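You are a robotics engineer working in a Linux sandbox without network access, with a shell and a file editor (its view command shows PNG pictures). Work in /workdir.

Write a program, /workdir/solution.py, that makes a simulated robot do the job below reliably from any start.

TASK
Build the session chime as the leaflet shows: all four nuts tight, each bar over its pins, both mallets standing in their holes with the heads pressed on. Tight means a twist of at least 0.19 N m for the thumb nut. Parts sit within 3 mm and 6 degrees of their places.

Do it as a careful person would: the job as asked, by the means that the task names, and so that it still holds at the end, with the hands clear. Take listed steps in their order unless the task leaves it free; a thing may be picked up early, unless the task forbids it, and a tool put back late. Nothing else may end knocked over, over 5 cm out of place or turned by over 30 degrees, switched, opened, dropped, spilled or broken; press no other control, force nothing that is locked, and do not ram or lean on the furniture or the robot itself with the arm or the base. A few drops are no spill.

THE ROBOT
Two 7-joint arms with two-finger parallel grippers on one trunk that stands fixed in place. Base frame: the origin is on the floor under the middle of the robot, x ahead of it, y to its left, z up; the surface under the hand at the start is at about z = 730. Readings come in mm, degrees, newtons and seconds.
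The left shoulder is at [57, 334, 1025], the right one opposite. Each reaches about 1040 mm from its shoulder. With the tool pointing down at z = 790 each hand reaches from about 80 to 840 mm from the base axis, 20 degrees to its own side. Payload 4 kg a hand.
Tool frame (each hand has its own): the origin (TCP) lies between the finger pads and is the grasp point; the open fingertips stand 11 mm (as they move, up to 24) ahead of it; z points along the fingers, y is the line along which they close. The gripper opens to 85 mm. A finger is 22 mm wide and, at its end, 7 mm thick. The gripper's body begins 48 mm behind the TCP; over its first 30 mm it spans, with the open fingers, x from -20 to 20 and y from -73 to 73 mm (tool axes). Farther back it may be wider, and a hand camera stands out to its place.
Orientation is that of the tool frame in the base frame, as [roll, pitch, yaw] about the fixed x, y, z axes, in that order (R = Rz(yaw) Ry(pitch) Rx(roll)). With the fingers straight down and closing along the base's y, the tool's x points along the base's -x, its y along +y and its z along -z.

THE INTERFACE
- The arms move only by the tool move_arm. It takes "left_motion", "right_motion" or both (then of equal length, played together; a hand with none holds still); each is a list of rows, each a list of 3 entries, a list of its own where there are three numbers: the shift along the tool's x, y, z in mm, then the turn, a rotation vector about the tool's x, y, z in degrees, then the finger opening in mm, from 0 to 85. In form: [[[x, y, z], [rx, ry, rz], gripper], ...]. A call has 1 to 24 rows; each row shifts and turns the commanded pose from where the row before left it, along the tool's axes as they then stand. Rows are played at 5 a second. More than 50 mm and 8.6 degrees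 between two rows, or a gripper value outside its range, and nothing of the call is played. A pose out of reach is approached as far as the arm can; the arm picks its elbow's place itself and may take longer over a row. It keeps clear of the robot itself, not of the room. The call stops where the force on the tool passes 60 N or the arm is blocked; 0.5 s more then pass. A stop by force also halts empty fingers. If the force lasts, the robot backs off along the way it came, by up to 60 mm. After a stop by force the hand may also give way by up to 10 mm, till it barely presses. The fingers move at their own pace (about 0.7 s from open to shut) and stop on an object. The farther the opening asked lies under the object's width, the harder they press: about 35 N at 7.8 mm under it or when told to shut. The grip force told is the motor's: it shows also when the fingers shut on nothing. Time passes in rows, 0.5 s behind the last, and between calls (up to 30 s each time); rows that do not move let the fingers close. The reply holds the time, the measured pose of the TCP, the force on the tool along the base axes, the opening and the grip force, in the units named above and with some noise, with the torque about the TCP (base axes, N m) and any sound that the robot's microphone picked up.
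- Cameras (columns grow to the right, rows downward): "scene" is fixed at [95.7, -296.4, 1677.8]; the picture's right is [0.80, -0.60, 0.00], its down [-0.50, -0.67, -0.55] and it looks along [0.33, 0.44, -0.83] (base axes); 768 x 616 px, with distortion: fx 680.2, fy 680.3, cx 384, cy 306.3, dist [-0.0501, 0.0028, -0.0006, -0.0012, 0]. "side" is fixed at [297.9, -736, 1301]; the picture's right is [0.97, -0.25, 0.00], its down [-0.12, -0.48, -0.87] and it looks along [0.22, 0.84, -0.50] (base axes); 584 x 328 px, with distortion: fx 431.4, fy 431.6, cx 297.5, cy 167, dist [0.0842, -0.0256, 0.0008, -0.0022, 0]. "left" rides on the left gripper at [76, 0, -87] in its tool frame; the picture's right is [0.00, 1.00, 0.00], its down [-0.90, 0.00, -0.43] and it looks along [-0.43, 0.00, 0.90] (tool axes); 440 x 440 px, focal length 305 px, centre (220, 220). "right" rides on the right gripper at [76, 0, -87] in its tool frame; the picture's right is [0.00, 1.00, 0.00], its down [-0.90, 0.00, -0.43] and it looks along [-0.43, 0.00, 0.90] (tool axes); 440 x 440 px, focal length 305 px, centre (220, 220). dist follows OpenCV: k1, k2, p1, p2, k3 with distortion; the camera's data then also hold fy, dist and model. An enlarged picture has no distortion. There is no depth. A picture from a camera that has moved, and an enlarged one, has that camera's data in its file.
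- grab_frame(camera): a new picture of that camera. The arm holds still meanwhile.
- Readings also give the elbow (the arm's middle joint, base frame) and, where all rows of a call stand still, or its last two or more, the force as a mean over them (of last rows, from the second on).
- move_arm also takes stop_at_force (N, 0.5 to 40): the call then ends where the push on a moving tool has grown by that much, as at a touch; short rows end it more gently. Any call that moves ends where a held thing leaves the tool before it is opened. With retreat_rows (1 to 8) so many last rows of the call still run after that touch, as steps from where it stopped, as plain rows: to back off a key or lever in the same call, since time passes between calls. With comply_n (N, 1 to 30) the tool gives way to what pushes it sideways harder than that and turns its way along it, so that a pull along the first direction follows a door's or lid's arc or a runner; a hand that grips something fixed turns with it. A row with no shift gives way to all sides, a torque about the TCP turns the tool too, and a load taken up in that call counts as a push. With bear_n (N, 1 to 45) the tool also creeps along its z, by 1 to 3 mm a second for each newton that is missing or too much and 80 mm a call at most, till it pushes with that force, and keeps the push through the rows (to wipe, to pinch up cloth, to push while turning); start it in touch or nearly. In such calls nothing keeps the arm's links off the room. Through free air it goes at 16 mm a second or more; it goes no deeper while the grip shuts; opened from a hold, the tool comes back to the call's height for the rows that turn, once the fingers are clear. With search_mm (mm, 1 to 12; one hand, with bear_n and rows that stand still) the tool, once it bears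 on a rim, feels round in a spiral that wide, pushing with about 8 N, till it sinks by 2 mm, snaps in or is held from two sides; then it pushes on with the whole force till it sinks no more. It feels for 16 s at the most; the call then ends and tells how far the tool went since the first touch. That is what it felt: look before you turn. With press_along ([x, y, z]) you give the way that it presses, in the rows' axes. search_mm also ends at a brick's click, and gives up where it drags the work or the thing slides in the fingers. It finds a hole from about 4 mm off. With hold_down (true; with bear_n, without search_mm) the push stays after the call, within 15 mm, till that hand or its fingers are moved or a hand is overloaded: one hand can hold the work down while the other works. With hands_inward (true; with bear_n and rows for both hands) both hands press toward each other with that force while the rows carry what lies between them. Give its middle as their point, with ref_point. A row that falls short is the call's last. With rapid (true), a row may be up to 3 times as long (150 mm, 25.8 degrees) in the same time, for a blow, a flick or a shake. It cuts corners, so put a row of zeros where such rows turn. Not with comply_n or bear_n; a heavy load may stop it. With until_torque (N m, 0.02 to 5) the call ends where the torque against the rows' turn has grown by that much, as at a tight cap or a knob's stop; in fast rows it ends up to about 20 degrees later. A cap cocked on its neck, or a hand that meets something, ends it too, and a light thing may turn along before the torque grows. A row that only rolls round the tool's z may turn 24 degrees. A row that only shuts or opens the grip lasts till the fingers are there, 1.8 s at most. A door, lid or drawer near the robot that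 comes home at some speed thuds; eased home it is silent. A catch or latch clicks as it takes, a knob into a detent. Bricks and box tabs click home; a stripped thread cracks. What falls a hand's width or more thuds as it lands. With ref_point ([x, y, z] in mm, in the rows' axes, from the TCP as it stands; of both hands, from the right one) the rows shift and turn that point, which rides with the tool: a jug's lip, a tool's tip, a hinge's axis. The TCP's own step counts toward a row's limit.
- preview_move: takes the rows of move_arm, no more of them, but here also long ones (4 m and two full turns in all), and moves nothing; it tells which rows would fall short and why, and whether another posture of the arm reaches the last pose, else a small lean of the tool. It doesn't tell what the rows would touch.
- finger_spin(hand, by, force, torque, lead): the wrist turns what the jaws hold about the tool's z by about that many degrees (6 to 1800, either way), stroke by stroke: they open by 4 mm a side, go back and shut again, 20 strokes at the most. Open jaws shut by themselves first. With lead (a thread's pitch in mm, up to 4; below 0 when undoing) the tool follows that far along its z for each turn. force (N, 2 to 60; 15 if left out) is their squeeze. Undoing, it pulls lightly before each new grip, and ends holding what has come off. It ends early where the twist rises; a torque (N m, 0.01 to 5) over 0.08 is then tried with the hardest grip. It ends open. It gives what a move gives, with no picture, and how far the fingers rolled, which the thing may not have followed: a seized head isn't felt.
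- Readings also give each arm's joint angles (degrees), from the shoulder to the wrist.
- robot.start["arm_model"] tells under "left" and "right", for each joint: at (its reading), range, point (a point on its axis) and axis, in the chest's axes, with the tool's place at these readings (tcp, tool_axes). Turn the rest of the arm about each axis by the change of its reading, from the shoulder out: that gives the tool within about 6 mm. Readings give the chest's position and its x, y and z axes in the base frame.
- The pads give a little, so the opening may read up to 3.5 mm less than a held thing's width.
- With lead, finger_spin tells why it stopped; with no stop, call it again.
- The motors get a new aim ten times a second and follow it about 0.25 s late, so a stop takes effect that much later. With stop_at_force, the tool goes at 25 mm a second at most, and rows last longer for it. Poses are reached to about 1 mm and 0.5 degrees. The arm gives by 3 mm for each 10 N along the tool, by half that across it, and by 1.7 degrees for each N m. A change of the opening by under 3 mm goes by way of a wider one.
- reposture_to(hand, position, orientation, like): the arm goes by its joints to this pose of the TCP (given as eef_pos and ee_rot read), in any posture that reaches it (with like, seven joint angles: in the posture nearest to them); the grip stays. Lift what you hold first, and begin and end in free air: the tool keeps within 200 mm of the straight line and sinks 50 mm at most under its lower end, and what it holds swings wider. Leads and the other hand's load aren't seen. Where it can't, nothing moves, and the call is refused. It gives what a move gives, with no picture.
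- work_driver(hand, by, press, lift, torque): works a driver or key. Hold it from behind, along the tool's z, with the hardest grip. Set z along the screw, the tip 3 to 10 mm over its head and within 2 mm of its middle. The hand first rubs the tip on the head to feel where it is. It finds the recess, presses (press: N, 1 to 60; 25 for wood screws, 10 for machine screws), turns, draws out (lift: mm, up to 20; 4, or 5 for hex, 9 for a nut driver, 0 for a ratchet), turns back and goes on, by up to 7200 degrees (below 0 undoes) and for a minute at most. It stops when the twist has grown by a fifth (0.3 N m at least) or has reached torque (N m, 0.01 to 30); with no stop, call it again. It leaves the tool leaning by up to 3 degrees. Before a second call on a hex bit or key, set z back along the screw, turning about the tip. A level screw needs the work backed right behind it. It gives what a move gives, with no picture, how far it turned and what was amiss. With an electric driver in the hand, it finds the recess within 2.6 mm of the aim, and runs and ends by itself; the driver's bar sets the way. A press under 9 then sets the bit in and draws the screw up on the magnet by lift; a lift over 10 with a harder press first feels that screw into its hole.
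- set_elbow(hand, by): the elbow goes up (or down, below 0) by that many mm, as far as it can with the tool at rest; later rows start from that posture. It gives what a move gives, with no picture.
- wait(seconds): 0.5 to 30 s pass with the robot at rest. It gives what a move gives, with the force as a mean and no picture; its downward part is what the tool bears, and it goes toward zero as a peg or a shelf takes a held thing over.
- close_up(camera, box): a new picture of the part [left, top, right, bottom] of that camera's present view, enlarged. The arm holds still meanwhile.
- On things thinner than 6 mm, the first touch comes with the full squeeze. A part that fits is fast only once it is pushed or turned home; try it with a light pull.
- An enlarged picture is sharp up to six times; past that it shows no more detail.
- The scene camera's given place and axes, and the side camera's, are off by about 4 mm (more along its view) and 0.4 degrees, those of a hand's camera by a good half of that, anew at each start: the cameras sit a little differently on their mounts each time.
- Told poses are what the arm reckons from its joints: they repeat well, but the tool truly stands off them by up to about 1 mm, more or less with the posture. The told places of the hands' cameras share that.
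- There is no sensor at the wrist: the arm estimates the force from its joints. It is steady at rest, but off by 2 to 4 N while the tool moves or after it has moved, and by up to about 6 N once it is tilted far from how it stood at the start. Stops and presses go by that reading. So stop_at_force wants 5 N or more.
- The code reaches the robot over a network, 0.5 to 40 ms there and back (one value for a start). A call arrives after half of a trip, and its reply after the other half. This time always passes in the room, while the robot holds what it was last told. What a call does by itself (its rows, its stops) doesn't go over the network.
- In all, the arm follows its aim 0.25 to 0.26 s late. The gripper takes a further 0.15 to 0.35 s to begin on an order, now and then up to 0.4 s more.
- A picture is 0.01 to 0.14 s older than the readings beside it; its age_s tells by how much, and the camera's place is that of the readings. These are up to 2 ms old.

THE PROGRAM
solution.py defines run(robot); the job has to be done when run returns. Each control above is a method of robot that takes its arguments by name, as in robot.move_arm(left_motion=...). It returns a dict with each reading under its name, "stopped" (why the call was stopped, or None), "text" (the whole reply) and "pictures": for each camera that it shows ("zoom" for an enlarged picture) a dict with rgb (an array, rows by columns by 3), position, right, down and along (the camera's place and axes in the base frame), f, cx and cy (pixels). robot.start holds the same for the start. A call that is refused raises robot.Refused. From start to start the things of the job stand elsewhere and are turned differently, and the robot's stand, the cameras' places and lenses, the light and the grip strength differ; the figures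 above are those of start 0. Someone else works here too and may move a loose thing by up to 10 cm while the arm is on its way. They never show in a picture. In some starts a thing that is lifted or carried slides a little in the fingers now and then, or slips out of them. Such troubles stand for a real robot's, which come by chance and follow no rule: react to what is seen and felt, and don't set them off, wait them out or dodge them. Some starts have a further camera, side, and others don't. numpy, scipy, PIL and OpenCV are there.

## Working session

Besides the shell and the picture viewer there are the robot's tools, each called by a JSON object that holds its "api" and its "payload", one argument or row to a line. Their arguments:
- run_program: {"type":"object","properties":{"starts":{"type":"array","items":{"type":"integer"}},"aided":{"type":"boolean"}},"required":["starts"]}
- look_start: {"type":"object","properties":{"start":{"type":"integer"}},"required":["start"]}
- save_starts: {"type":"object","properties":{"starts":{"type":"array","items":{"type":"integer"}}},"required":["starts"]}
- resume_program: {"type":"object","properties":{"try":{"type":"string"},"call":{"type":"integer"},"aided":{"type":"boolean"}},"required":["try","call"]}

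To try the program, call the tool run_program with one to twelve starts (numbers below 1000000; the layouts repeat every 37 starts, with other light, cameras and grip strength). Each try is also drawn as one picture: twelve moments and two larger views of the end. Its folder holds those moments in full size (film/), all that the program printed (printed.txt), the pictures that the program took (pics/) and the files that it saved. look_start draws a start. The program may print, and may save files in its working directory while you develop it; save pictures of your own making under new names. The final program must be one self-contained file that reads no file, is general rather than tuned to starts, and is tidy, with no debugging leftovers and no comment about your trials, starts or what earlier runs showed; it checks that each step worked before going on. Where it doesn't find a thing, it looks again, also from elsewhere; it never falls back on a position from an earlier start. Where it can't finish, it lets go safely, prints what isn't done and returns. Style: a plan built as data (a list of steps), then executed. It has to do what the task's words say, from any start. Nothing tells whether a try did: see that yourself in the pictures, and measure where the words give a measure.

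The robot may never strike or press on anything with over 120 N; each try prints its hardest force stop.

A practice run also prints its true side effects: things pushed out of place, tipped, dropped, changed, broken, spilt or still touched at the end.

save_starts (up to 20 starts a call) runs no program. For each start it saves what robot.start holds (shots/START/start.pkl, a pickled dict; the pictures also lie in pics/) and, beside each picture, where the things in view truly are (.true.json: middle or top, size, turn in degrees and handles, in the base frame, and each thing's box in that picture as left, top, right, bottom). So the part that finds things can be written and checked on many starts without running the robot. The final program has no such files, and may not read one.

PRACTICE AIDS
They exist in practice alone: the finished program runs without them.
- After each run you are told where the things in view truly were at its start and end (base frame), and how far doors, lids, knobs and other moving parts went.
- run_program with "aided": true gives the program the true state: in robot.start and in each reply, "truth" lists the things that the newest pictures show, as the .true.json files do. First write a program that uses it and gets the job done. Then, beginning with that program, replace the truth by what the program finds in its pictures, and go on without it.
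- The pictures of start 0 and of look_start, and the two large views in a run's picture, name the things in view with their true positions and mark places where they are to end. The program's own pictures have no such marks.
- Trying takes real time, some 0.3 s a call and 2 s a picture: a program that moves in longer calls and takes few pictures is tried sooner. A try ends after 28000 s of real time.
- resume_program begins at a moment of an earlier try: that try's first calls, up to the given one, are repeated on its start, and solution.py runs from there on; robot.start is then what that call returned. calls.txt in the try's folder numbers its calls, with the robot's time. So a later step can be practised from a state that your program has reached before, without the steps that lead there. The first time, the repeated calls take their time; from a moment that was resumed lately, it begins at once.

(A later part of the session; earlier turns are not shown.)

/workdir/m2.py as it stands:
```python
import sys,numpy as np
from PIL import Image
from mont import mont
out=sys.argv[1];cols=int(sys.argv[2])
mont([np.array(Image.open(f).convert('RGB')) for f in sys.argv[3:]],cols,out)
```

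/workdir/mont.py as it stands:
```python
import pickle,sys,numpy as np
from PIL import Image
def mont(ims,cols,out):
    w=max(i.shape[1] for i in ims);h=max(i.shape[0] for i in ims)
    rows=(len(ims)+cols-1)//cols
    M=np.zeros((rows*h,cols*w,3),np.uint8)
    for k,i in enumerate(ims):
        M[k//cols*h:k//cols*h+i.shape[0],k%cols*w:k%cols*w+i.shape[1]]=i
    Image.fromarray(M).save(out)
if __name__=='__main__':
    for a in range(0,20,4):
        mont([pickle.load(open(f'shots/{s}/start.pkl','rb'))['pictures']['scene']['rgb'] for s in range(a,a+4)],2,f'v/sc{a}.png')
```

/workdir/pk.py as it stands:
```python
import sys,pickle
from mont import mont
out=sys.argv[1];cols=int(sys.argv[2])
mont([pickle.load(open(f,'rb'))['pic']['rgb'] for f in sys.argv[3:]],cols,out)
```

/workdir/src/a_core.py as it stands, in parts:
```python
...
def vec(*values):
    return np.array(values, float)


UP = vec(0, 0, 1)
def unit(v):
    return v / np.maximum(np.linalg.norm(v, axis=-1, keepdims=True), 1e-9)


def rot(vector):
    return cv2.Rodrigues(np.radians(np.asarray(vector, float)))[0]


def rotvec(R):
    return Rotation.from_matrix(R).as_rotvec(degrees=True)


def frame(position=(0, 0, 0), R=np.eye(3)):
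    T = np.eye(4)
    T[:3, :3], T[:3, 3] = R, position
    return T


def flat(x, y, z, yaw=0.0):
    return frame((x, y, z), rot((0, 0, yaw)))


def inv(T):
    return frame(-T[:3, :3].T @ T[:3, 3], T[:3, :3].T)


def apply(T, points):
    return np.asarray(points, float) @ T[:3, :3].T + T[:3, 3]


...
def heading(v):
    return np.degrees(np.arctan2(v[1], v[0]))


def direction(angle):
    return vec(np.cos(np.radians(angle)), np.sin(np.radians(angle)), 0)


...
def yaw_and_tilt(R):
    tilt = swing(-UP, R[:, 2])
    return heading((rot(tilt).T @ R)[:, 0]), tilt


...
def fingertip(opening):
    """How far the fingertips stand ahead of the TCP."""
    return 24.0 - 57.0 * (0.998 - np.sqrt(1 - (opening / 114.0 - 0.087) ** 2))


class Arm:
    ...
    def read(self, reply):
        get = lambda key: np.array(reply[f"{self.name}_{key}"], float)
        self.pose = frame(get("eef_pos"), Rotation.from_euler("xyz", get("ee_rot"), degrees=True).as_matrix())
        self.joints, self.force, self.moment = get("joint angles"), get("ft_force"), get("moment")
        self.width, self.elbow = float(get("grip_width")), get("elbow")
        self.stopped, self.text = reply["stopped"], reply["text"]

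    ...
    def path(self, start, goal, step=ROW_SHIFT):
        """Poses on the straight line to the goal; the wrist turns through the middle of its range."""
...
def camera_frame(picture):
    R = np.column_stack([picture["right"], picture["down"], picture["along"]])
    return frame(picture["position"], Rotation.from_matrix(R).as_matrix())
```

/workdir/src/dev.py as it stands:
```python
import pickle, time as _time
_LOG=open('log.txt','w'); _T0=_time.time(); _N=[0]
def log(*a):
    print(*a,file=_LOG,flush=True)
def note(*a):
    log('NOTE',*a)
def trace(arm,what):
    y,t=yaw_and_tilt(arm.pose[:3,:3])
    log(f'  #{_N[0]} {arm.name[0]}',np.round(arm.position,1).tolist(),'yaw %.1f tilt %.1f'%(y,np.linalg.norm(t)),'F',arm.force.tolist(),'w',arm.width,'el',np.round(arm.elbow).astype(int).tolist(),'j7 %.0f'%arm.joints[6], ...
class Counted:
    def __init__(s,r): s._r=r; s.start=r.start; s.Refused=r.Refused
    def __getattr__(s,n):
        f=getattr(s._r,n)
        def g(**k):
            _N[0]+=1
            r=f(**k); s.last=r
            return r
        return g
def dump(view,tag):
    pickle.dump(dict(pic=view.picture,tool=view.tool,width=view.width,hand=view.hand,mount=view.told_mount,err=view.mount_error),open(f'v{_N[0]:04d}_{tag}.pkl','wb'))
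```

View /workdir/v/a.png

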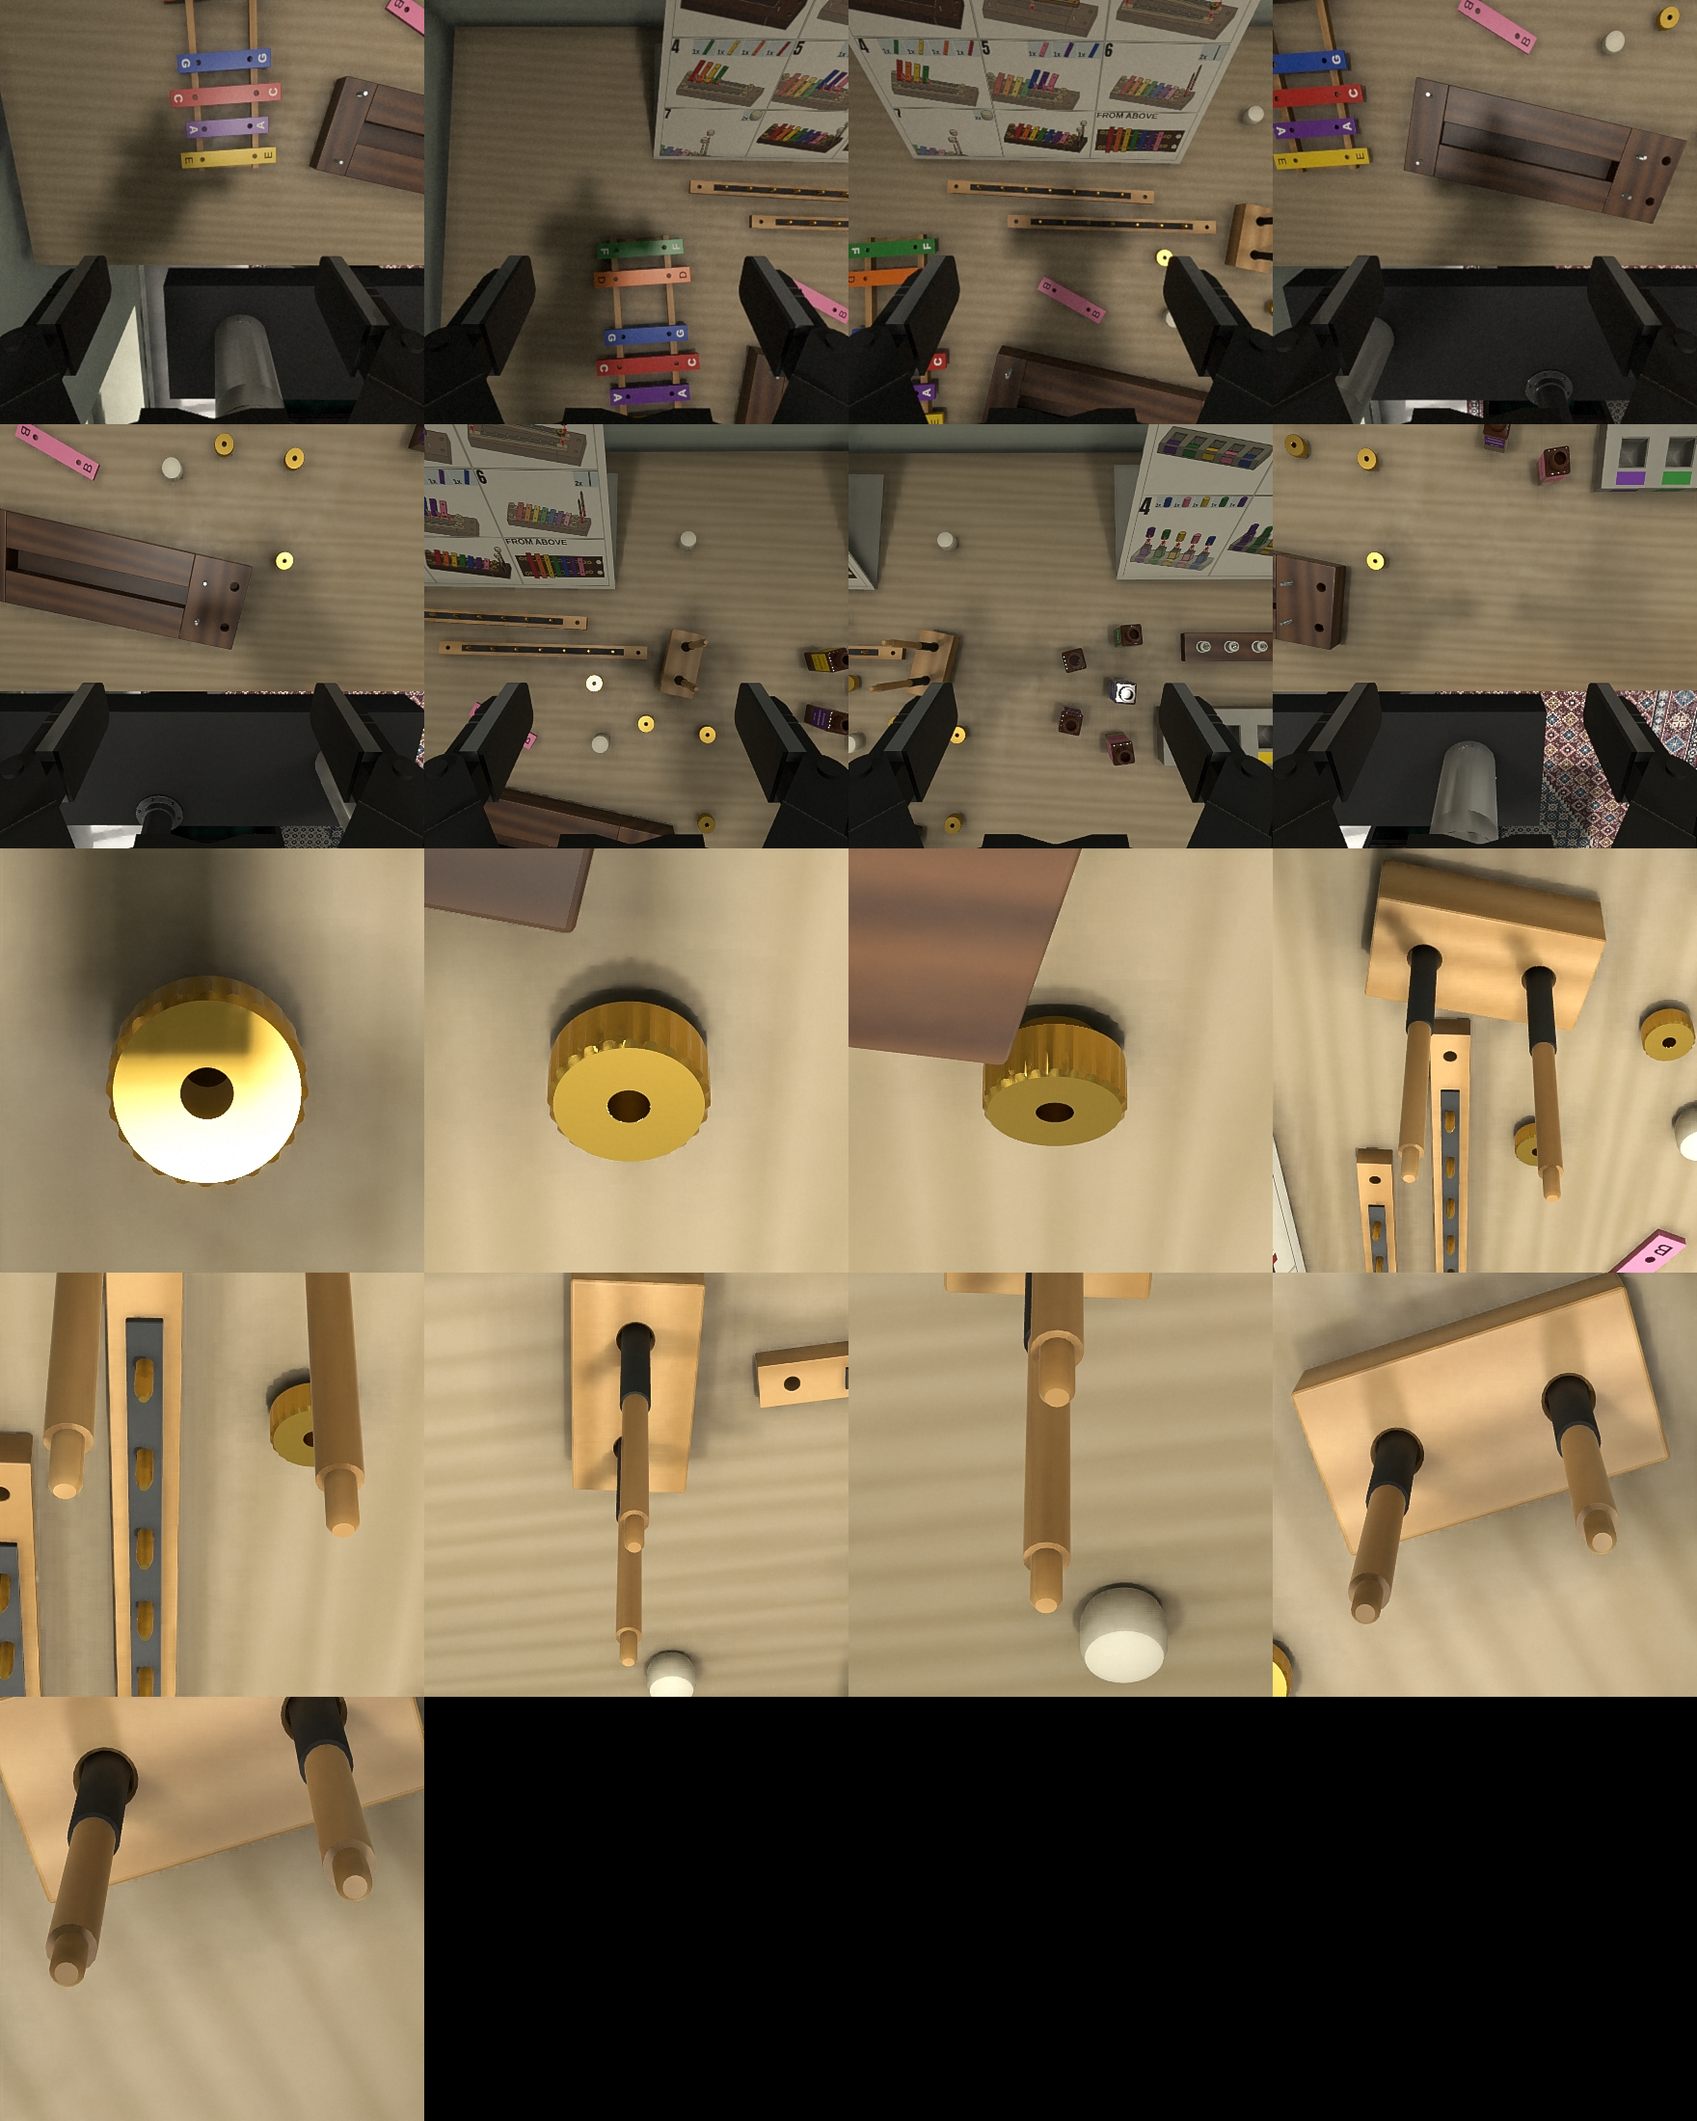

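```bash
cd /workdir
cat > src/b_vision.py <<'E'


# ---------------------------------------------------------------- pictures

class View:
    """One picture of a hand's camera, with what is needed to measure in it."""

    def __init__(self, picture, arm):
        self.picture, self.rgb, self.arm = picture, picture["rgb"], arm
        self.f, self.centre = picture["f"], vec(picture["cx"], picture["cy"]) - 0.5
        self.told, self.opening = camera_frame(picture), arm.width
        self.tool = self.told @ inv(arm.told_mount)
        self.tone = np.log(self.rgb.astype(np.float32) + 14)
        self.slopes = {}
        self.masks = {}

    @property
    def camera(self):
        return self.told @ self.arm.mount_error

    def project(self, points, camera=None):
        seen = apply(inv(self.camera if camera is None else camera), points)
        return self.centre + self.f * seen[..., :2] / np.maximum(seen[..., 2:], 5)

    def rays(self, pixels):
        flat_rays = (np.asarray(pixels, float) - self.centre) / self.f
        return np.concatenate([flat_rays, np.ones_like(flat_rays[..., :1])], -1) @ self.camera[:3, :3].T

    def on_level(self, pixels, z):
        rays, eye = self.rays(pixels), self.camera[:3, 3]
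        return eye + rays * (z - eye[2]) / np.minimum(rays[..., 2:], -1e-3)

    def scale(self, point):
        """Pixels to a millimetre at that point."""
        return self.f / max(apply(inv(self.camera), point)[2], 20)

    def clear(self):
        """Where the picture is not covered by the hand's own fingers."""
        if "hand" not in self.masks:
            mask = np.ones(self.rgb.shape[:2], np.uint8)
            for solid in finger_solids(self.opening):
                self.blank(mask, apply(self.tool, solid))
            mask[:2], mask[-2:], mask[:, :2], mask[:, -2:] = 0, 0, 0, 0
            self.masks["hand"] = mask
        return self.masks["hand"]

    def blank(self, mask, points):
        hull = cv2.convexHull(np.clip(self.project(points), -9000, 9000).astype(np.int32))
        cv2.fillConvexPoly(mask, hull, 0)

    def sees(self, pixels):
        return sample(self.clear(), pixels, cv2.INTER_NEAREST) > 0

    def edge_strength(self, pixels, normals, signs, blur):
        """How sharply the colour steps across each pixel along its normal.

        Where signs is 1, only a step to a lighter tone counts.
        """
        blur = round(blur, 1)
        if blur not in self.slopes:
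            smooth = cv2.GaussianBlur(self.tone, (0, 0), blur)
            self.slopes[blur] = [cv2.Sobel(smooth, cv2.CV_32F, *order, scale=0.32 * np.hypot(blur, 0.9))
                                 for order in ((1, 0), (0, 1))]
        gx, gy = (sample(slope, pixels) for slope in self.slopes[blur])
        nx, ny = normals[..., :1], normals[..., 1:]
        across, along = gx * nx + gy * ny, gy * nx - gx * ny
        size = lambda g: np.sqrt((g ** 2).mean(-1) + 3 * g.var(-1))
        strength = np.maximum(size(across) - 0.7 * size(along), 0)
        return strength * ((signs == 0) | (across.sum(-1) > 0))


def sample(image, pixels, way=cv2.INTER_LINEAR):
    pixels = np.asarray(pixels, np.float32)
    shape, count = pixels.shape[:-1], pixels.size // 2
    grid = np.zeros((count // 1024 + 1, 1024, 2), np.float32)
    grid.reshape(-1, 2)[:count] = pixels.reshape(-1, 2)
    values = cv2.remap(image, grid, None, way, borderMode=cv2.BORDER_CONSTANT)
    return values.reshape(-1, *image.shape[2:])[:count].reshape(shape + image.shape[2:])


def corners(xs, ys, zs):
    return np.array(list(itertools.product(xs, ys, zs)), float)


def finger_solids(opening):
    """Convex pieces, a little oversize, that enclose the gripper as its camera sees it."""
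    tip, half = fingertip(opening), opening / 2
    solids = [corners((-22, 22), (-45, 45), (-70, -44))]
    for side in (-1, 1):
        y = lambda *values: [side * (half + v) for v in values]
        solids.append(corners((-12, 12), y(-1, 8), (tip + 1.5, tip - 40)))
        solids.append(corners((-9, 9), y(0, 16), (tip - 6, tip - 45)))
        solids.append(np.vstack([corners((-15, 15), y(0, 27), (tip - 37, tip - 58)),
                                 corners((-21, 21), (side * 8, side * 75), (-50, -70))]))
    return solids


# ---------------------------------------------------------------- edge models
# A model is a function of the eye's place in the part's frame. It returns the part's visible
# edges, one row for each sample: point, direction across the edge, sign and weight.

def edge_rows(points, across, sign, weight):
    rows = np.empty((len(points), 8))
    rows[:, :3], rows[:, 3:6], rows[:, 6], rows[:, 7] = points, across, sign, weight
    return rows


def line(a, b, sign=0, weight=1.0, gap=4.0):
    a, b = np.asarray(a, float), np.asarray(b, float)
    count = max(2, int(np.linalg.norm(b - a) / gap))
    return edge_rows(a + np.outer((np.arange(count) + 0.5) / count, b - a), unit(b - a), sign, weight)


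def ring(x, y, z, radius, sign=0, weight=1.0, count=20):
    """A level circle; with sign 1 it is darker inside, with -1 lighter."""
    t = (np.arange(count) + 0.5) * 2 * np.pi / count
    out = np.column_stack([np.cos(t), np.sin(t), 0 * t])
    return edge_rows(vec(x, y, z) + radius * out, np.cross(UP, out) * (sign or 1), abs(sign), weight)


def near_half(rows, eye):
    centre = rows[:, :3].mean(0)
    out = rows[:, :3] - centre
    return rows[((eye - rows[:, :3]) * out).sum(1) > 0.25 * np.linalg.norm(out[0]) * np.linalg.norm((eye - centre)[:2])]


def flanks(x, y, z0, z1, radius, eye, sign=0, weight=1.0, gap=2.0):
    """The two outline edges of an upright cylinder."""
    toward = (eye - (x, y, 0))[:2]
    distance = np.linalg.norm(toward)
    if distance < 3 * radius:
        return np.empty((0, 8))
    rows = []
    for side in (-1, 1):
        foot = vec(x, y, 0) + radius * direction(heading(toward) + side * np.degrees(np.arccos(radius / distance)))
        ends = (foot + z0 * UP, foot + z1 * UP)[::side]
        rows.append(line(*ends, sign, weight, gap))
    return np.vstack(rows)


def outline(x0, x1, y0, y1, z, sign=0, weight=1.0, gap=4.0):
    points = [(x0, y0, z), (x1, y0, z), (x1, y1, z), (x0, y1, z)]
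    return np.vstack([line(points[i], points[(i + 1) % 4], sign, weight, gap / (1 + i % 2)) for i in range(4)])


def skirt(x0, x1, y0, y1, z, eye, weight=0.5, gap=4.0):
    """The lower edges of those sides of a block that face the eye."""
    rows = outline(x0, x1, y0, y1, z, 0, weight, gap)
    out, sight = np.cross(rows[:, 3:6], UP), unit(eye - rows[:, :3])
    return rows[(out * sight).sum(1) > 0.12]


# ---------------------------------------------------------------- fitting

def nudged(pose, change):
    return pose @ frame(change[:3], rot(change[3:]))


def visible_edges(view, model, pose, hidden=()):
    """The model's samples in the picture: rows, pixels and the normals there."""
    rows = model(apply(inv(pose), view.camera[:3, 3]))
    points = apply(pose, rows[:, :3])
    pixels = view.project(points)
    tangents = unit(view.project(points + 0.2 * rows[:, 3:6] @ pose[:3, :3].T) - pixels)
    mask = view.clear()
    if len(hidden):
        mask = mask.copy()
        for solid in hidden:
            view.blank(mask, solid)
    keep = sample(mask, pixels, cv2.INTER_NEAREST) > 0
    return rows[keep], pixels[keep], np.column_stack([-tangents[keep, 1], tangents[keep, 0]])


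def saturate(strength):
    return strength ** 2 / (strength ** 2 + 0.09 ** 2)


def pixel_motion(view, pose, points):
    """How the points' pixels move with each of the pose's six freedoms."""
    base = view.project(apply(pose, points))
    return np.stack([(view.project(apply(nudged(pose, 0.01 * e), points)) - base) / 0.01 for e in np.eye(6)], -1)


def sweep(views, model, pose, spans, step, hidden=()):
    """The best pose on a grid of shifts and turns; spans gives the reach of each freedom."""
    size = np.abs(model(vec(0, 0, 1000))[:, :3]).max()
    steps = [step] * 3 + [np.degrees(step / size)] * 3
    grid = np.array(list(itertools.product(*[np.arange(-round(span / s), round(span / s) + 1) * s
                                             for span, s in zip(spans, steps)])))
    total = np.zeros(len(grid))
    for view in views:
        rows, pixels, normals = visible_edges(view, model, pose, hidden)
        if len(rows) < 4:
            continue
        some = slice(None, None, max(1, len(rows) * len(grid) // 400000))
        rows, pixels, normals = rows[some], pixels[some], normals[some]
        moved = pixels + np.einsum("nak,gk->gna", pixel_motion(view, pose, rows[:, :3]), grid)
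        blur = np.clip(0.45 * step * view.scale(pose[:3, 3]), 0.8, 4)
        total += saturate(view.edge_strength(moved, normals, rows[:, 6], blur)) @ rows[:, 7] * some.step
    return nudged(pose, grid[np.argmax(total)])


def edge_offsets(view, rows, pixels, normals, reach):
    """How far along its normal the picture's edge lies from each sample, and how clear it is."""
    steps = np.arange(-np.ceil(2 * reach) - 1, np.ceil(2 * reach) + 2) / 2
    tangents = np.column_stack([normals[:, 1], -normals[:, 0]])
    spots = pixels[:, None] + steps[:, None] * normals[:, None]
    profile = sum(view.edge_strength(spots + k * tangents[:, None], normals[:, None], rows[:, 6:7], 0.9)
                  for k in (-1, 0, 1)) / 3
    left, middle, right = profile[:, :-2], profile[:, 1:-1], profile[:, 2:]
    merit = np.sqrt(middle) * (middle >= left) * (middle > right) * np.exp(-(steps[1:-1] / reach) ** 2)
    best = (np.arange(len(rows)), merit.argmax(1))
    bend = np.minimum(left[best] - 2 * middle[best] + right[best], -1e-9)
    offsets = steps[1:-1][best[1]] + np.clip(0.25 * (left[best] - right[best]) / bend, -0.3, 0.3)
    return offsets, saturate(middle[best]) * (merit[best] > 0)


def refine(views, model, pose, loose, reach=1.5, hidden=()):
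    """Moves the pose till the model's edges lie on those in the pictures.

    loose tells how far each freedom may plausibly be off. Returns the pose and the share
    of the visible edges that were found where the model has them.
    """
    loose, change, share = np.maximum(np.asarray(loose, float), 1e-4), np.zeros(6), 0.0
    for width in reach * vec(1, 1, 0.6, 0.4, 0.3, 0.3):
        H, g = np.diag(loose ** -2), -change * loose ** -2
        found = count = 0.0
        for view in views:
            now = nudged(pose, change)
            rows, pixels, normals = visible_edges(view, model, now, hidden)
            if len(rows) < 4:
                continue
            span = max(1.6, width * view.scale(now[:3, 3]))
            offsets, clarity = edge_offsets(view, rows, pixels, normals, span)
            J = np.einsum("nak,na->nk", pixel_motion(view, now, rows[:, :3]), normals)
            weights = rows[:, 7] * clarity / (1 + (offsets / (0.5 * span)) ** 2)
            H, g = H + (J.T * weights) @ J, g + (J.T * weights) @ offsets
            found += (rows[:, 7] * clarity * (np.abs(offsets) < 0.7 * span)).sum()
            count += rows[:, 7].sum()
        change += np.linalg.solve(H, g)
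        share = found / max(count, 25)
    return nudged(pose, change), share
E
cat > dv.py <<'E'
import pickle,glob,types,sys,os
import numpy as np
from PIL import Image
from mont import mont
src=''.join(open(f).read() for f in sorted(glob.glob('/workdir/src/[a-c]*_*.py')))
exec(compile(src,'lib','exec'),globals())
ARMS={}
def load(f,cal=False):
    d=pickle.load(open(f,'rb'));key=(os.path.dirname(f),d['hand'])
    a=ARMS.setdefault(key,types.SimpleNamespace(told_mount=d['mount'],mount_error=np.eye(4),name=d['hand']))
    if cal: a.mount_error=d['err']
    a.width=d['width'];v=View(d['pic'],a);v.read_tool=d['tool'];v.file=f;v.extra=d.get('extra');return v
def loads(run,tag,cal=False): return [load(f,cal) for f in sorted(glob.glob(f'/workdir/runs/{run}/v*_{tag}.pkl'))]
def truth(run):
    T={}
    for t in pickle.load(open(f'/workdir/runs/{run}/truth.pkl','rb')): T.setdefault(t['name'],[]).append(t)
    return T
def rect(v,pose,x0,x1,y0,y1,s,grid=10,gain=1):
    X,Y=np.meshgrid(np.arange(x0,x1,1/s),np.arange(y1,y0,-1/s))
    im=sample(v.rgb,v.project(apply(pose,np.stack([X,Y,0*X],-1))))
    im=np.clip(im*float(gain),0,255).astype('u1').copy()
    if grid:
      for x in range(int(np.ceil(x0/grid))*grid,x1,grid):
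        for y in range(int(np.ceil(y0/grid))*grid,y1,grid): cv2.circle(im,(int((x-x0)*s),int((y1-y)*s)),1,(0,255,255),-1)
        if x%(2*grid)==0: cv2.putText(im,str(x),(int((x-x0)*s)-10,10),0,.35,(0,255,0))
      for y in range(int(np.ceil(y0/grid))*grid,y1,grid):
        if y%(2*grid)==0: cv2.putText(im,str(y),(0,int((y1-y)*s)+3),0,.35,(0,255,0))
    return im
def over(v,items,k=1,gain=1):
    im=cv2.resize(np.clip(v.rgb*float(gain),0,255).astype('u1'),None,fx=k,fy=k,interpolation=cv2.INTER_CUBIC)
    for model,pose in items:
        r,p,n=visible_edges(v,model,pose)
        for q in (p+.5)*k-.5: 
            x,y=np.round(q).astype(int);im[y:y+1+(k>1),x:x+1+(k>1)]=(0,255,255)
    return im
E
cat > t1.py <<'E'
from dv import *
np.set_printoptions(precision=2,suppress=True,linewidth=150)
for run in ('008_start0','008_start6'):
  V=loads(run,'box')
  for h in ('left','right'):
    M=np.array([np.r_[(inv(v.read_tool)@v.told)[:3,3],rotvec((inv(v.read_tool)@v.told)[:3,:3])] for v in V if v.arm.name==h]);print(h,M.mean(0),M.std(0),v.arm.told_mount[:3,3] if 0 else '')
run='008_start0';T=truth(run);V=loads(run,'box');b=T['sound box'][0];B=flat(*b['centre'][:2],760,b['yaw'])
ims=[rect(V[14],B,-200,-90,-70,70,3.5,gain=1.3),rect(V[19],B,85,195,-70,70,3.5,gain=1.3)]
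t=min(T['pin rail'],key=lambda t:t['centre'][0]);B=flat(*t['centre'][:2],742,t['yaw']);V=loads(run,'rail')
ims+=[np.vstack([rect(V[1],B,55,170,-17,17,3.5),rect(V[0],B,55,170,-17,17,3.5),rect(V[3],B,-58,57,-17,17,3.5),rect(V[5],B,-170,-55,-17,17,3.5)])]
V=loads(run,'rack')
ims+=[np.vstack([rect(V[4 if c in('red','blue','purple','yellow') else 5],flat(*T[c+' bar'][0]['centre'][:2],750,94),-80,80,-14,14,2.5) for c in ('red','orange','yellow','green','blue','purple')])]
mont(ims,4,'v/a.png')
E
python3 t1.py
```

```text
left [ 75.51   0.08 -87.31 -19.96 -19.99  88.44] [0.84 0.76 0.19 0.05 0.04 0.04] 
right [ 75.81   0.07 -87.71 -19.98 -19.99  88.44] [0.54 0.44 0.22 0.06 0.06 0.02] 
left [ 75.92  -0.06 -87.2  -19.99 -19.97  88.36] [0.79 0.66 0.27 0.07 0.07 0.03] 
right [ 76.     0.11 -87.59 -20.03 -19.98  88.33] [0.47 0.4  0.17 0.07 0.04 0.05] Traceback (most recent call last):
  File "/workdir/t1.py", line 10, in <module>
    ims+=[np.vstack([rect(V[1],B,55,170,-17,17,3.5),rect(V[0],B,55,170,-17,17,3.5),rect(V[3],B,-58,57,-17,17,3.5),rect(V[5],B,-170,-55,-17,17,3.5)])]
                                                                                                                       ~^^^
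IndexError: list index out of range
```

View /workdir/v/a.png

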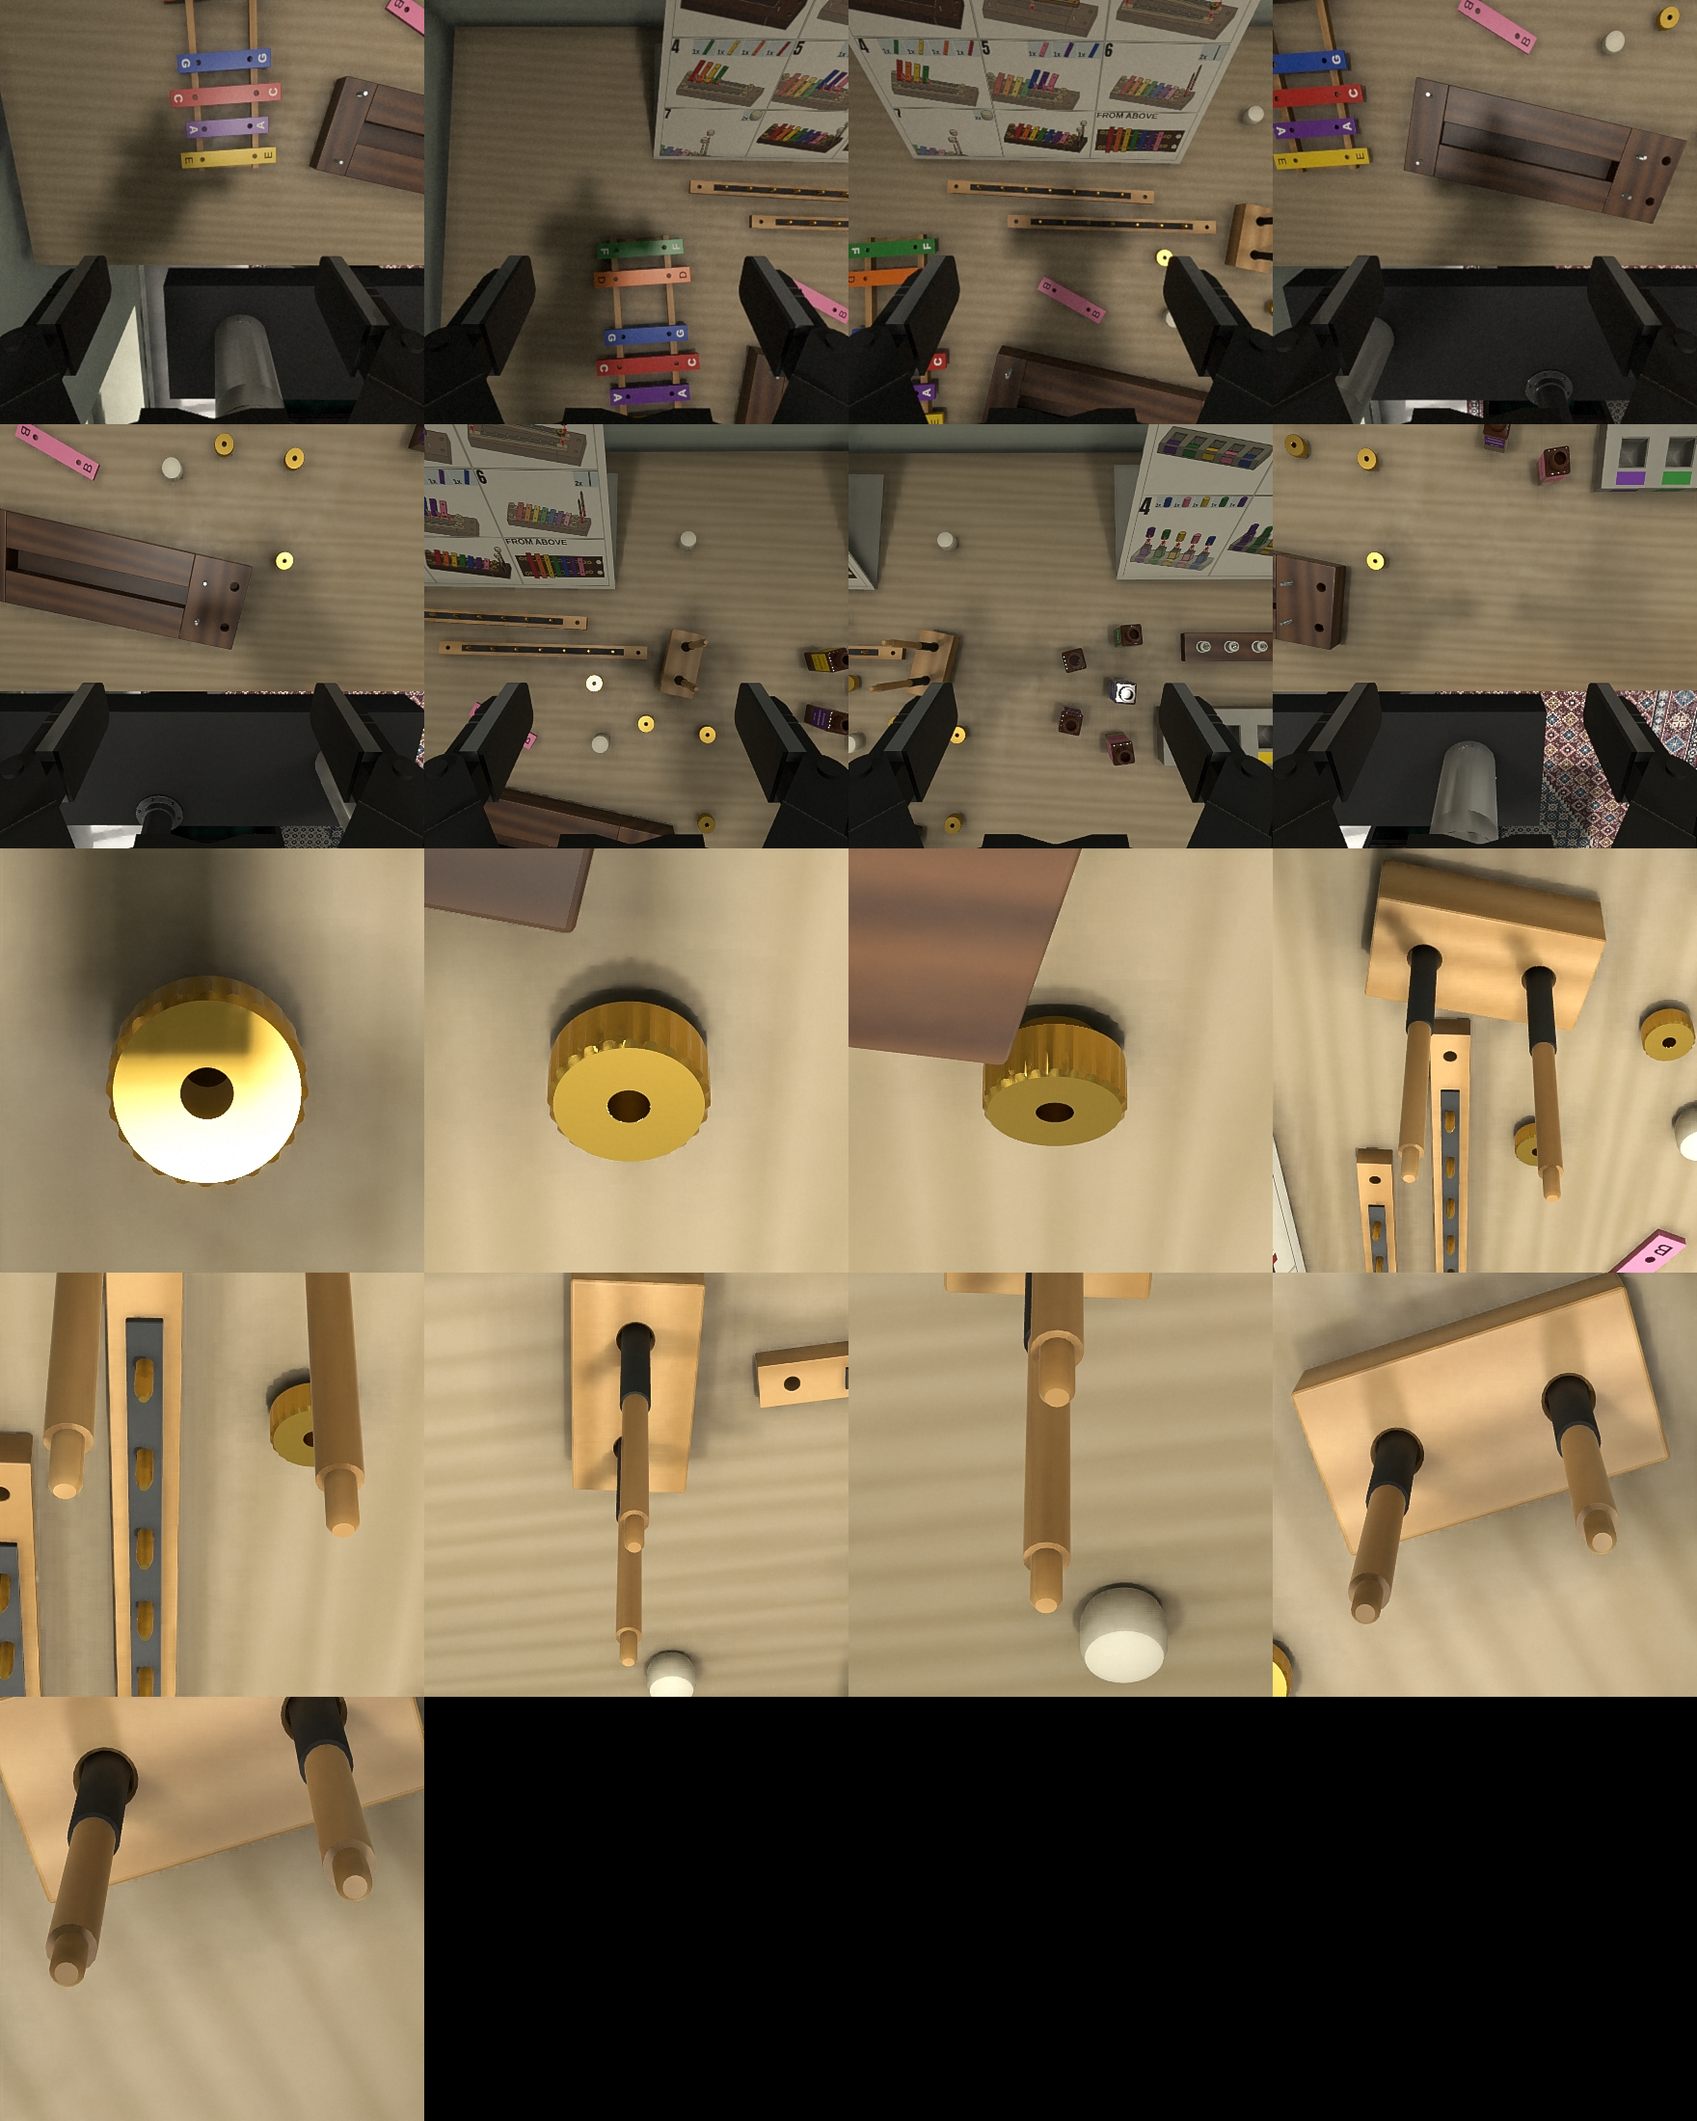

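```bash
cd /workdir; cat > t2.py <<'E'
from dv import *
np.set_printoptions(precision=2,suppress=True,linewidth=150)
for run in ('008_start0','008_start6'):
  V=[load(f) for f in sorted(glob.glob(f'runs/{run}/v*.pkl'))]
  for h in ('left','right'):
    W=[v for v in V if v.arm.name==h]
    A=np.vstack([np.c_[v.read_tool[:3,:3],np.eye(3)] for v in W]);b=np.concatenate([v.told[:3,3]-v.read_tool[:3,3] for v in W])
    x=np.linalg.lstsq(A,b,rcond=None)[0];print(h,x,(A@x-b).reshape(-1,3).std(0))
    if run=='008_start0' and h=='left':
      for v in W[::2]: print(v.read_tool[:3,3].round(),round(yaw_and_tilt(v.read_tool[:3,:3])[0]),v.told[:3,3]-apply(v.read_tool,(76,0,-87.5)))
E
python3 t2.py; sed -i 's/V\[5\],B,-170/V[-1],B,-170/' t1.py; python3 t1.py >/dev/null
```

```text
left [ 75.69   0.08 -86.93  -0.59   0.97   0.34] [0.14 0.13 0.16]
[ 370.  380. 1080.] 0 [-0.85  0.86 -0.22]
[ 630.  120. 1080.] 0 [-0.66  0.8  -0.2 ]
[ 370.  120. 1080.] 0 [-0.68  0.92 -0.53]
[408. 176. 962.] 179 [-0.5   1.03 -0.23]
[416. 178. 962.] -1 [-1.05  0.88 -0.2 ]
[368. 224. 931.] -46 [-0.53  1.14 -0.22]
[ 352. -112.  963.] -123 [-0.47  1.36 -0.17]
[ 355. -103.  962.] 57 [-0.83  0.82 -0.33]
[475. 368. 881.] -153 [-0.58  1.21 -0.26]
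[448. 356. 881.] 27 [-0.75  0.44  0.03]
[395. 384. 862.] -18 [-0.72  0.71 -0.32]
[629. -72. 941.] -90 [-0.49  1.25 -0.03]
[671.  43. 945.] 0 [-0.9   0.97  0.  ]
[675. 153. 944.] 0 [-0.96  1.1  -0.4 ]
right [ 75.67   0.04 -87.07   0.51   0.23   0.72] [0.19 0.15 0.18]
left [ 76.08  -0.01 -86.62  -0.4    0.95   0.52] [0.16 0.17 0.15]
right [ 75.77  -0.11 -86.97   0.64   0.07   0.72] [0.08 0.1  0.12]
```

```bash
cd /workdir
python3 - <<'E'
s=open('src/b_vision.py').read()
s=s.replace('''        self.told, self.opening = camera_frame(picture), arm.width
        self.tool = self.told @ inv(arm.told_mount)
''','''        self.tool = frame(arm.position, camera_frame(picture)[:3, :3] @ arm.told_mount[:3, :3].T)
        self.told, self.opening = self.tool @ arm.told_mount, arm.width
''')
open('src/b_vision.py','w').write(s)
s=open('dv.py').read()
s=s.replace("a.width=d['width'];","a.width=d['width'];a.position=d['tool'][:3,3];")
open('dv.py','w').write(s)
E
python3 t1.py >/dev/null && echo ok
```

```text
ok
```

View /workdir/v/a.png

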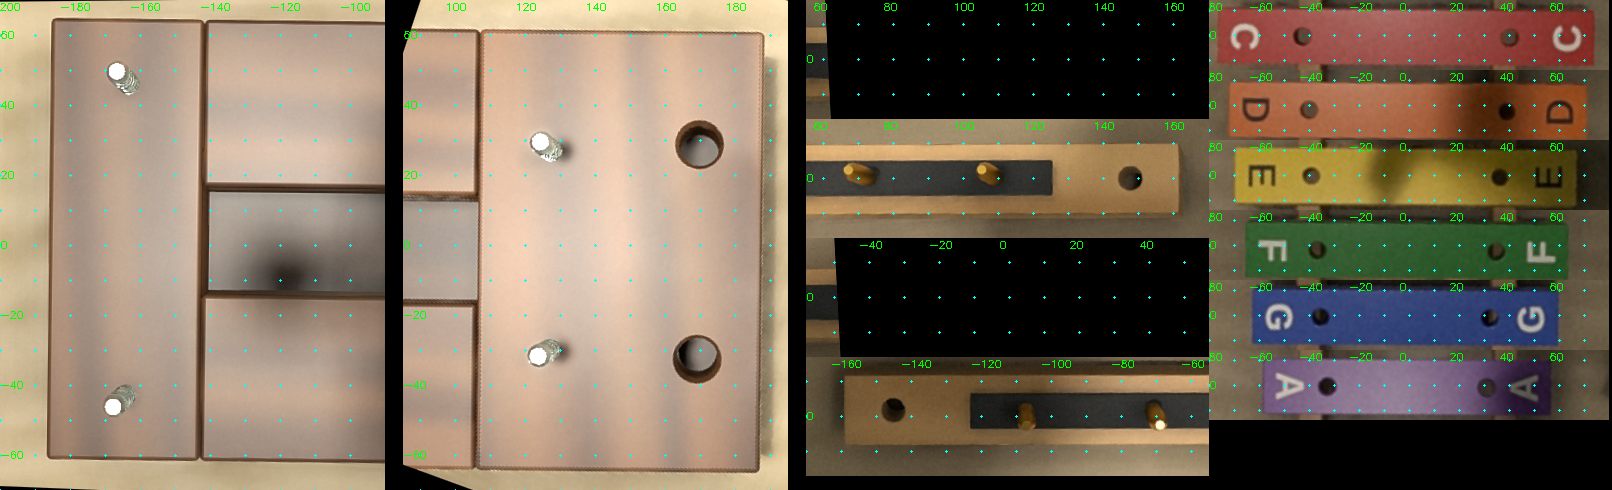

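```bash
cd /workdir; cat > ba.py <<'E'
from dv import *
np.set_printoptions(precision=2,suppress=True,linewidth=170)
def bundle(obs,poses,D,free,iters=(2,2,1.2,.8,.5,.4,.4),mount=True,vp=(.3,.06),pl=(5,5,5,.01,.01,3)):
    # obs: list of (view, modelfactory(D), posekey)
    arms=list({id(o[0].arm):o[0].arm for o in obs}.values());views=list({id(o[0]):o[0] for o in obs}.values());keys=list(poses)
    nD=len(free);iA={id(a):nD+6*i for i,a in enumerate(arms)};n=nD+6*len(arms)
    iP={k:n+6*i for i,k in enumerate(keys)};n+=6*len(keys);iV={id(v):n+6*i for i,v in enumerate(views)};n+=6*len(views)
    sig=np.r_[[3.]*nD,([2.5]*3+[.3]*3 if mount else [1e-4]*6)*len(arms),list(pl)*len(keys),([vp[0]]*3+[vp[1]]*3)*len(views)]
    x=np.zeros(n);D0=dict(D);P0=dict(poses);A0={id(a):a.mount_error.copy() for a in arms}
    for v in views:
        if not hasattr(v,'told0'): v.told0=v.told.copy()
    for w in iters:
        H=np.diag(sig**-2);g=-x*sig**-2;res=[]
        for v,mf,k in obs:
            rows,pix,nor=visible_edges(v,mf(D),poses[k])
            if len(rows)<4: continue
            sc=v.scale(poses[k][:3,3]);span=max(1.6,w*sc)
            off,cl=edge_offsets(v,rows,pix,nor,span)
            J=np.zeros((len(rows),n))
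            J[:,iP[k]:iP[k]+6]=np.einsum('nak,na->nk',pixel_motion(v,poses[k],rows[:,:3]),nor)
            W=apply(poses[k],rows[:,:3])
            Jc=np.stack([((v.project(W,nudged(v.camera,.01*e))-pix)*nor).sum(1)/.01 for e in np.eye(6)],1)
            J[:,iA[id(v.arm)]:iA[id(v.arm)]+6]=Jc;J[:,iV[id(v)]:iV[id(v)]+6]=Jc
            eye=apply(inv(poses[k]),v.camera[:3,3]);full=mf(D)(eye)
            idx=[np.argmin(np.abs(full[:,:6]-r[:6]).sum(1)) for r in rows]
            for i,nm in enumerate(free):
                f2=mf({**D,nm:D[nm]+1e-3})(eye)
                if len(f2)==len(full): J[:,i]=((v.project(apply(poses[k],f2[idx,:3]))-pix)*nor).sum(1)/1e-3
            wt=rows[:,7]*cl/(1+(off/(.5*span))**2)*(1.5/sc)**1
            H+=(J.T*wt)@J;g+=(J.T*wt)@off;res.append((np.sqrt((wt*off**2).sum()/wt.sum())/sc,(cl*(abs(off)<.7*span)).mean()))
        x+=np.linalg.solve(H,g)
        for i,nm in enumerate(free): D[nm]=D0[nm]+x[i]
        for a in arms: a.mount_error=nudged(A0[id(a)],x[iA[id(a)]:][:6])
        for k in keys: poses[k]=nudged(P0[k],x[iP[k]:][:6])
        for v in views: v.told=nudged(v.told0,x[iV[id(v)]:][:6])
    sd=np.sqrt(np.diag(np.linalg.inv(H)))
    print(' '.join(f'{nm}={D[nm]:.2f}({sd[i]:.2f})' for i,nm in enumerate(free)))
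    for a in arms: print(a.name,x[iA[id(a)]:][:6],sd[iA[id(a)]:][:6])
    for k in keys: print(k,poses[k][:3,3],'%.2f'%heading(poses[k][:,0]))
    print('view rms',np.array([x[iV[id(v)]:][:6] for v in views]).std(0),'res mm, share',np.mean(res,0))
E
cat > t3.py <<'E'
from ba import *
D=dict(L=186.5,W=62,H=30,s0=-143,s1=107,sw=15,ax=-164,ay=44,bx=127,by=29,hx=169,hy=30.5,hr=7,sh=26,sr=3,tr=2.5,bev=.5)
def box(D):
  def m(eye):
    top=outline(-D['L'],D['L'],-D['W'],D['W'],-D['bev'],weight=.5);out=np.cross(top[:,3:6],UP);far=(out*unit(eye-top[:,:3])).sum(1)<0
    r=[top[far],outline(D['s0'],D['s1'],-D['sw'],D['sw'],0,weight=.1)]
    for s in(-1,1):
        r.append(ring(D['hx'],s*D['hy'],0,D['hr'],1,count=30))
        for x,y in((D['ax'],s*D['ay']),(D['bx'],s*D['by'])):
            r+=[ring(x,y,D['sh'],D['tr']),flanks(x,y,2,24,D['sr'],eye)]
    return np.vstack(r)
  return m
obs=[];poses={}
for run in('008_start0','008_start6'):
    b=truth(run)['sound box'][0];B=flat(*b['centre'][:2],760,b['yaw'])
    V=loads(run,'box')
    for v in V:
        k=run[-1]+v.arm.name;poses[k]=B;obs.append((v,box,k))
bundle(obs,poses,D,[k for k in D if k not in('H','bev')],iters=(3,3,2,2,1.2,.8,.5,.4,.4))
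mont([over(v,[(box(D),poses[k])],gain=1.2) for v,_,k in obs[2:18:2]],4,'v/a.png')
E
python3 t3.py
```

```text
L=186.19(0.19) W=61.72(0.25) s0=-144.21(0.16) s1=106.88(0.21) sw=15.89(0.09) ax=-164.27(0.11) ay=43.44(0.18) bx=127.20(0.11) by=27.78(0.11) hx=168.42(0.13) hy=30.01(0.12) hr=6.69(0.03) sh=20.03(0.15) sr=3.06(0.02) tr=2.01(0.02)
left [-1.3   0.66  0.66 -0.22  0.02 -0.22] [0.4  0.57 1.36 0.09 0.08 0.06]
right [ 0.34 -1.75 -0.5  -0.1   0.1  -0.17] [0.42 0.57 1.37 0.09 0.08 0.06]
left [-0.64  2.54  1.38 -0.    0.24 -0.15] [0.39 0.57 1.36 0.09 0.08 0.06]
right [ 0.25 -0.52 -1.31  0.01  0.04  0.18] [0.51 0.63 1.42 0.1  0.1  0.1 ]
0left [383.73  40.16 766.47] -102.40
0right [383.52  39.78 766.86] -102.49
6left [558.    77.64 765.84] -90.55
6right [558.22  77.7  765.95] -90.55
view rms [0.12 0.1  0.08 0.02 0.02 0.02] res mm, share [0.13 0.83]
```

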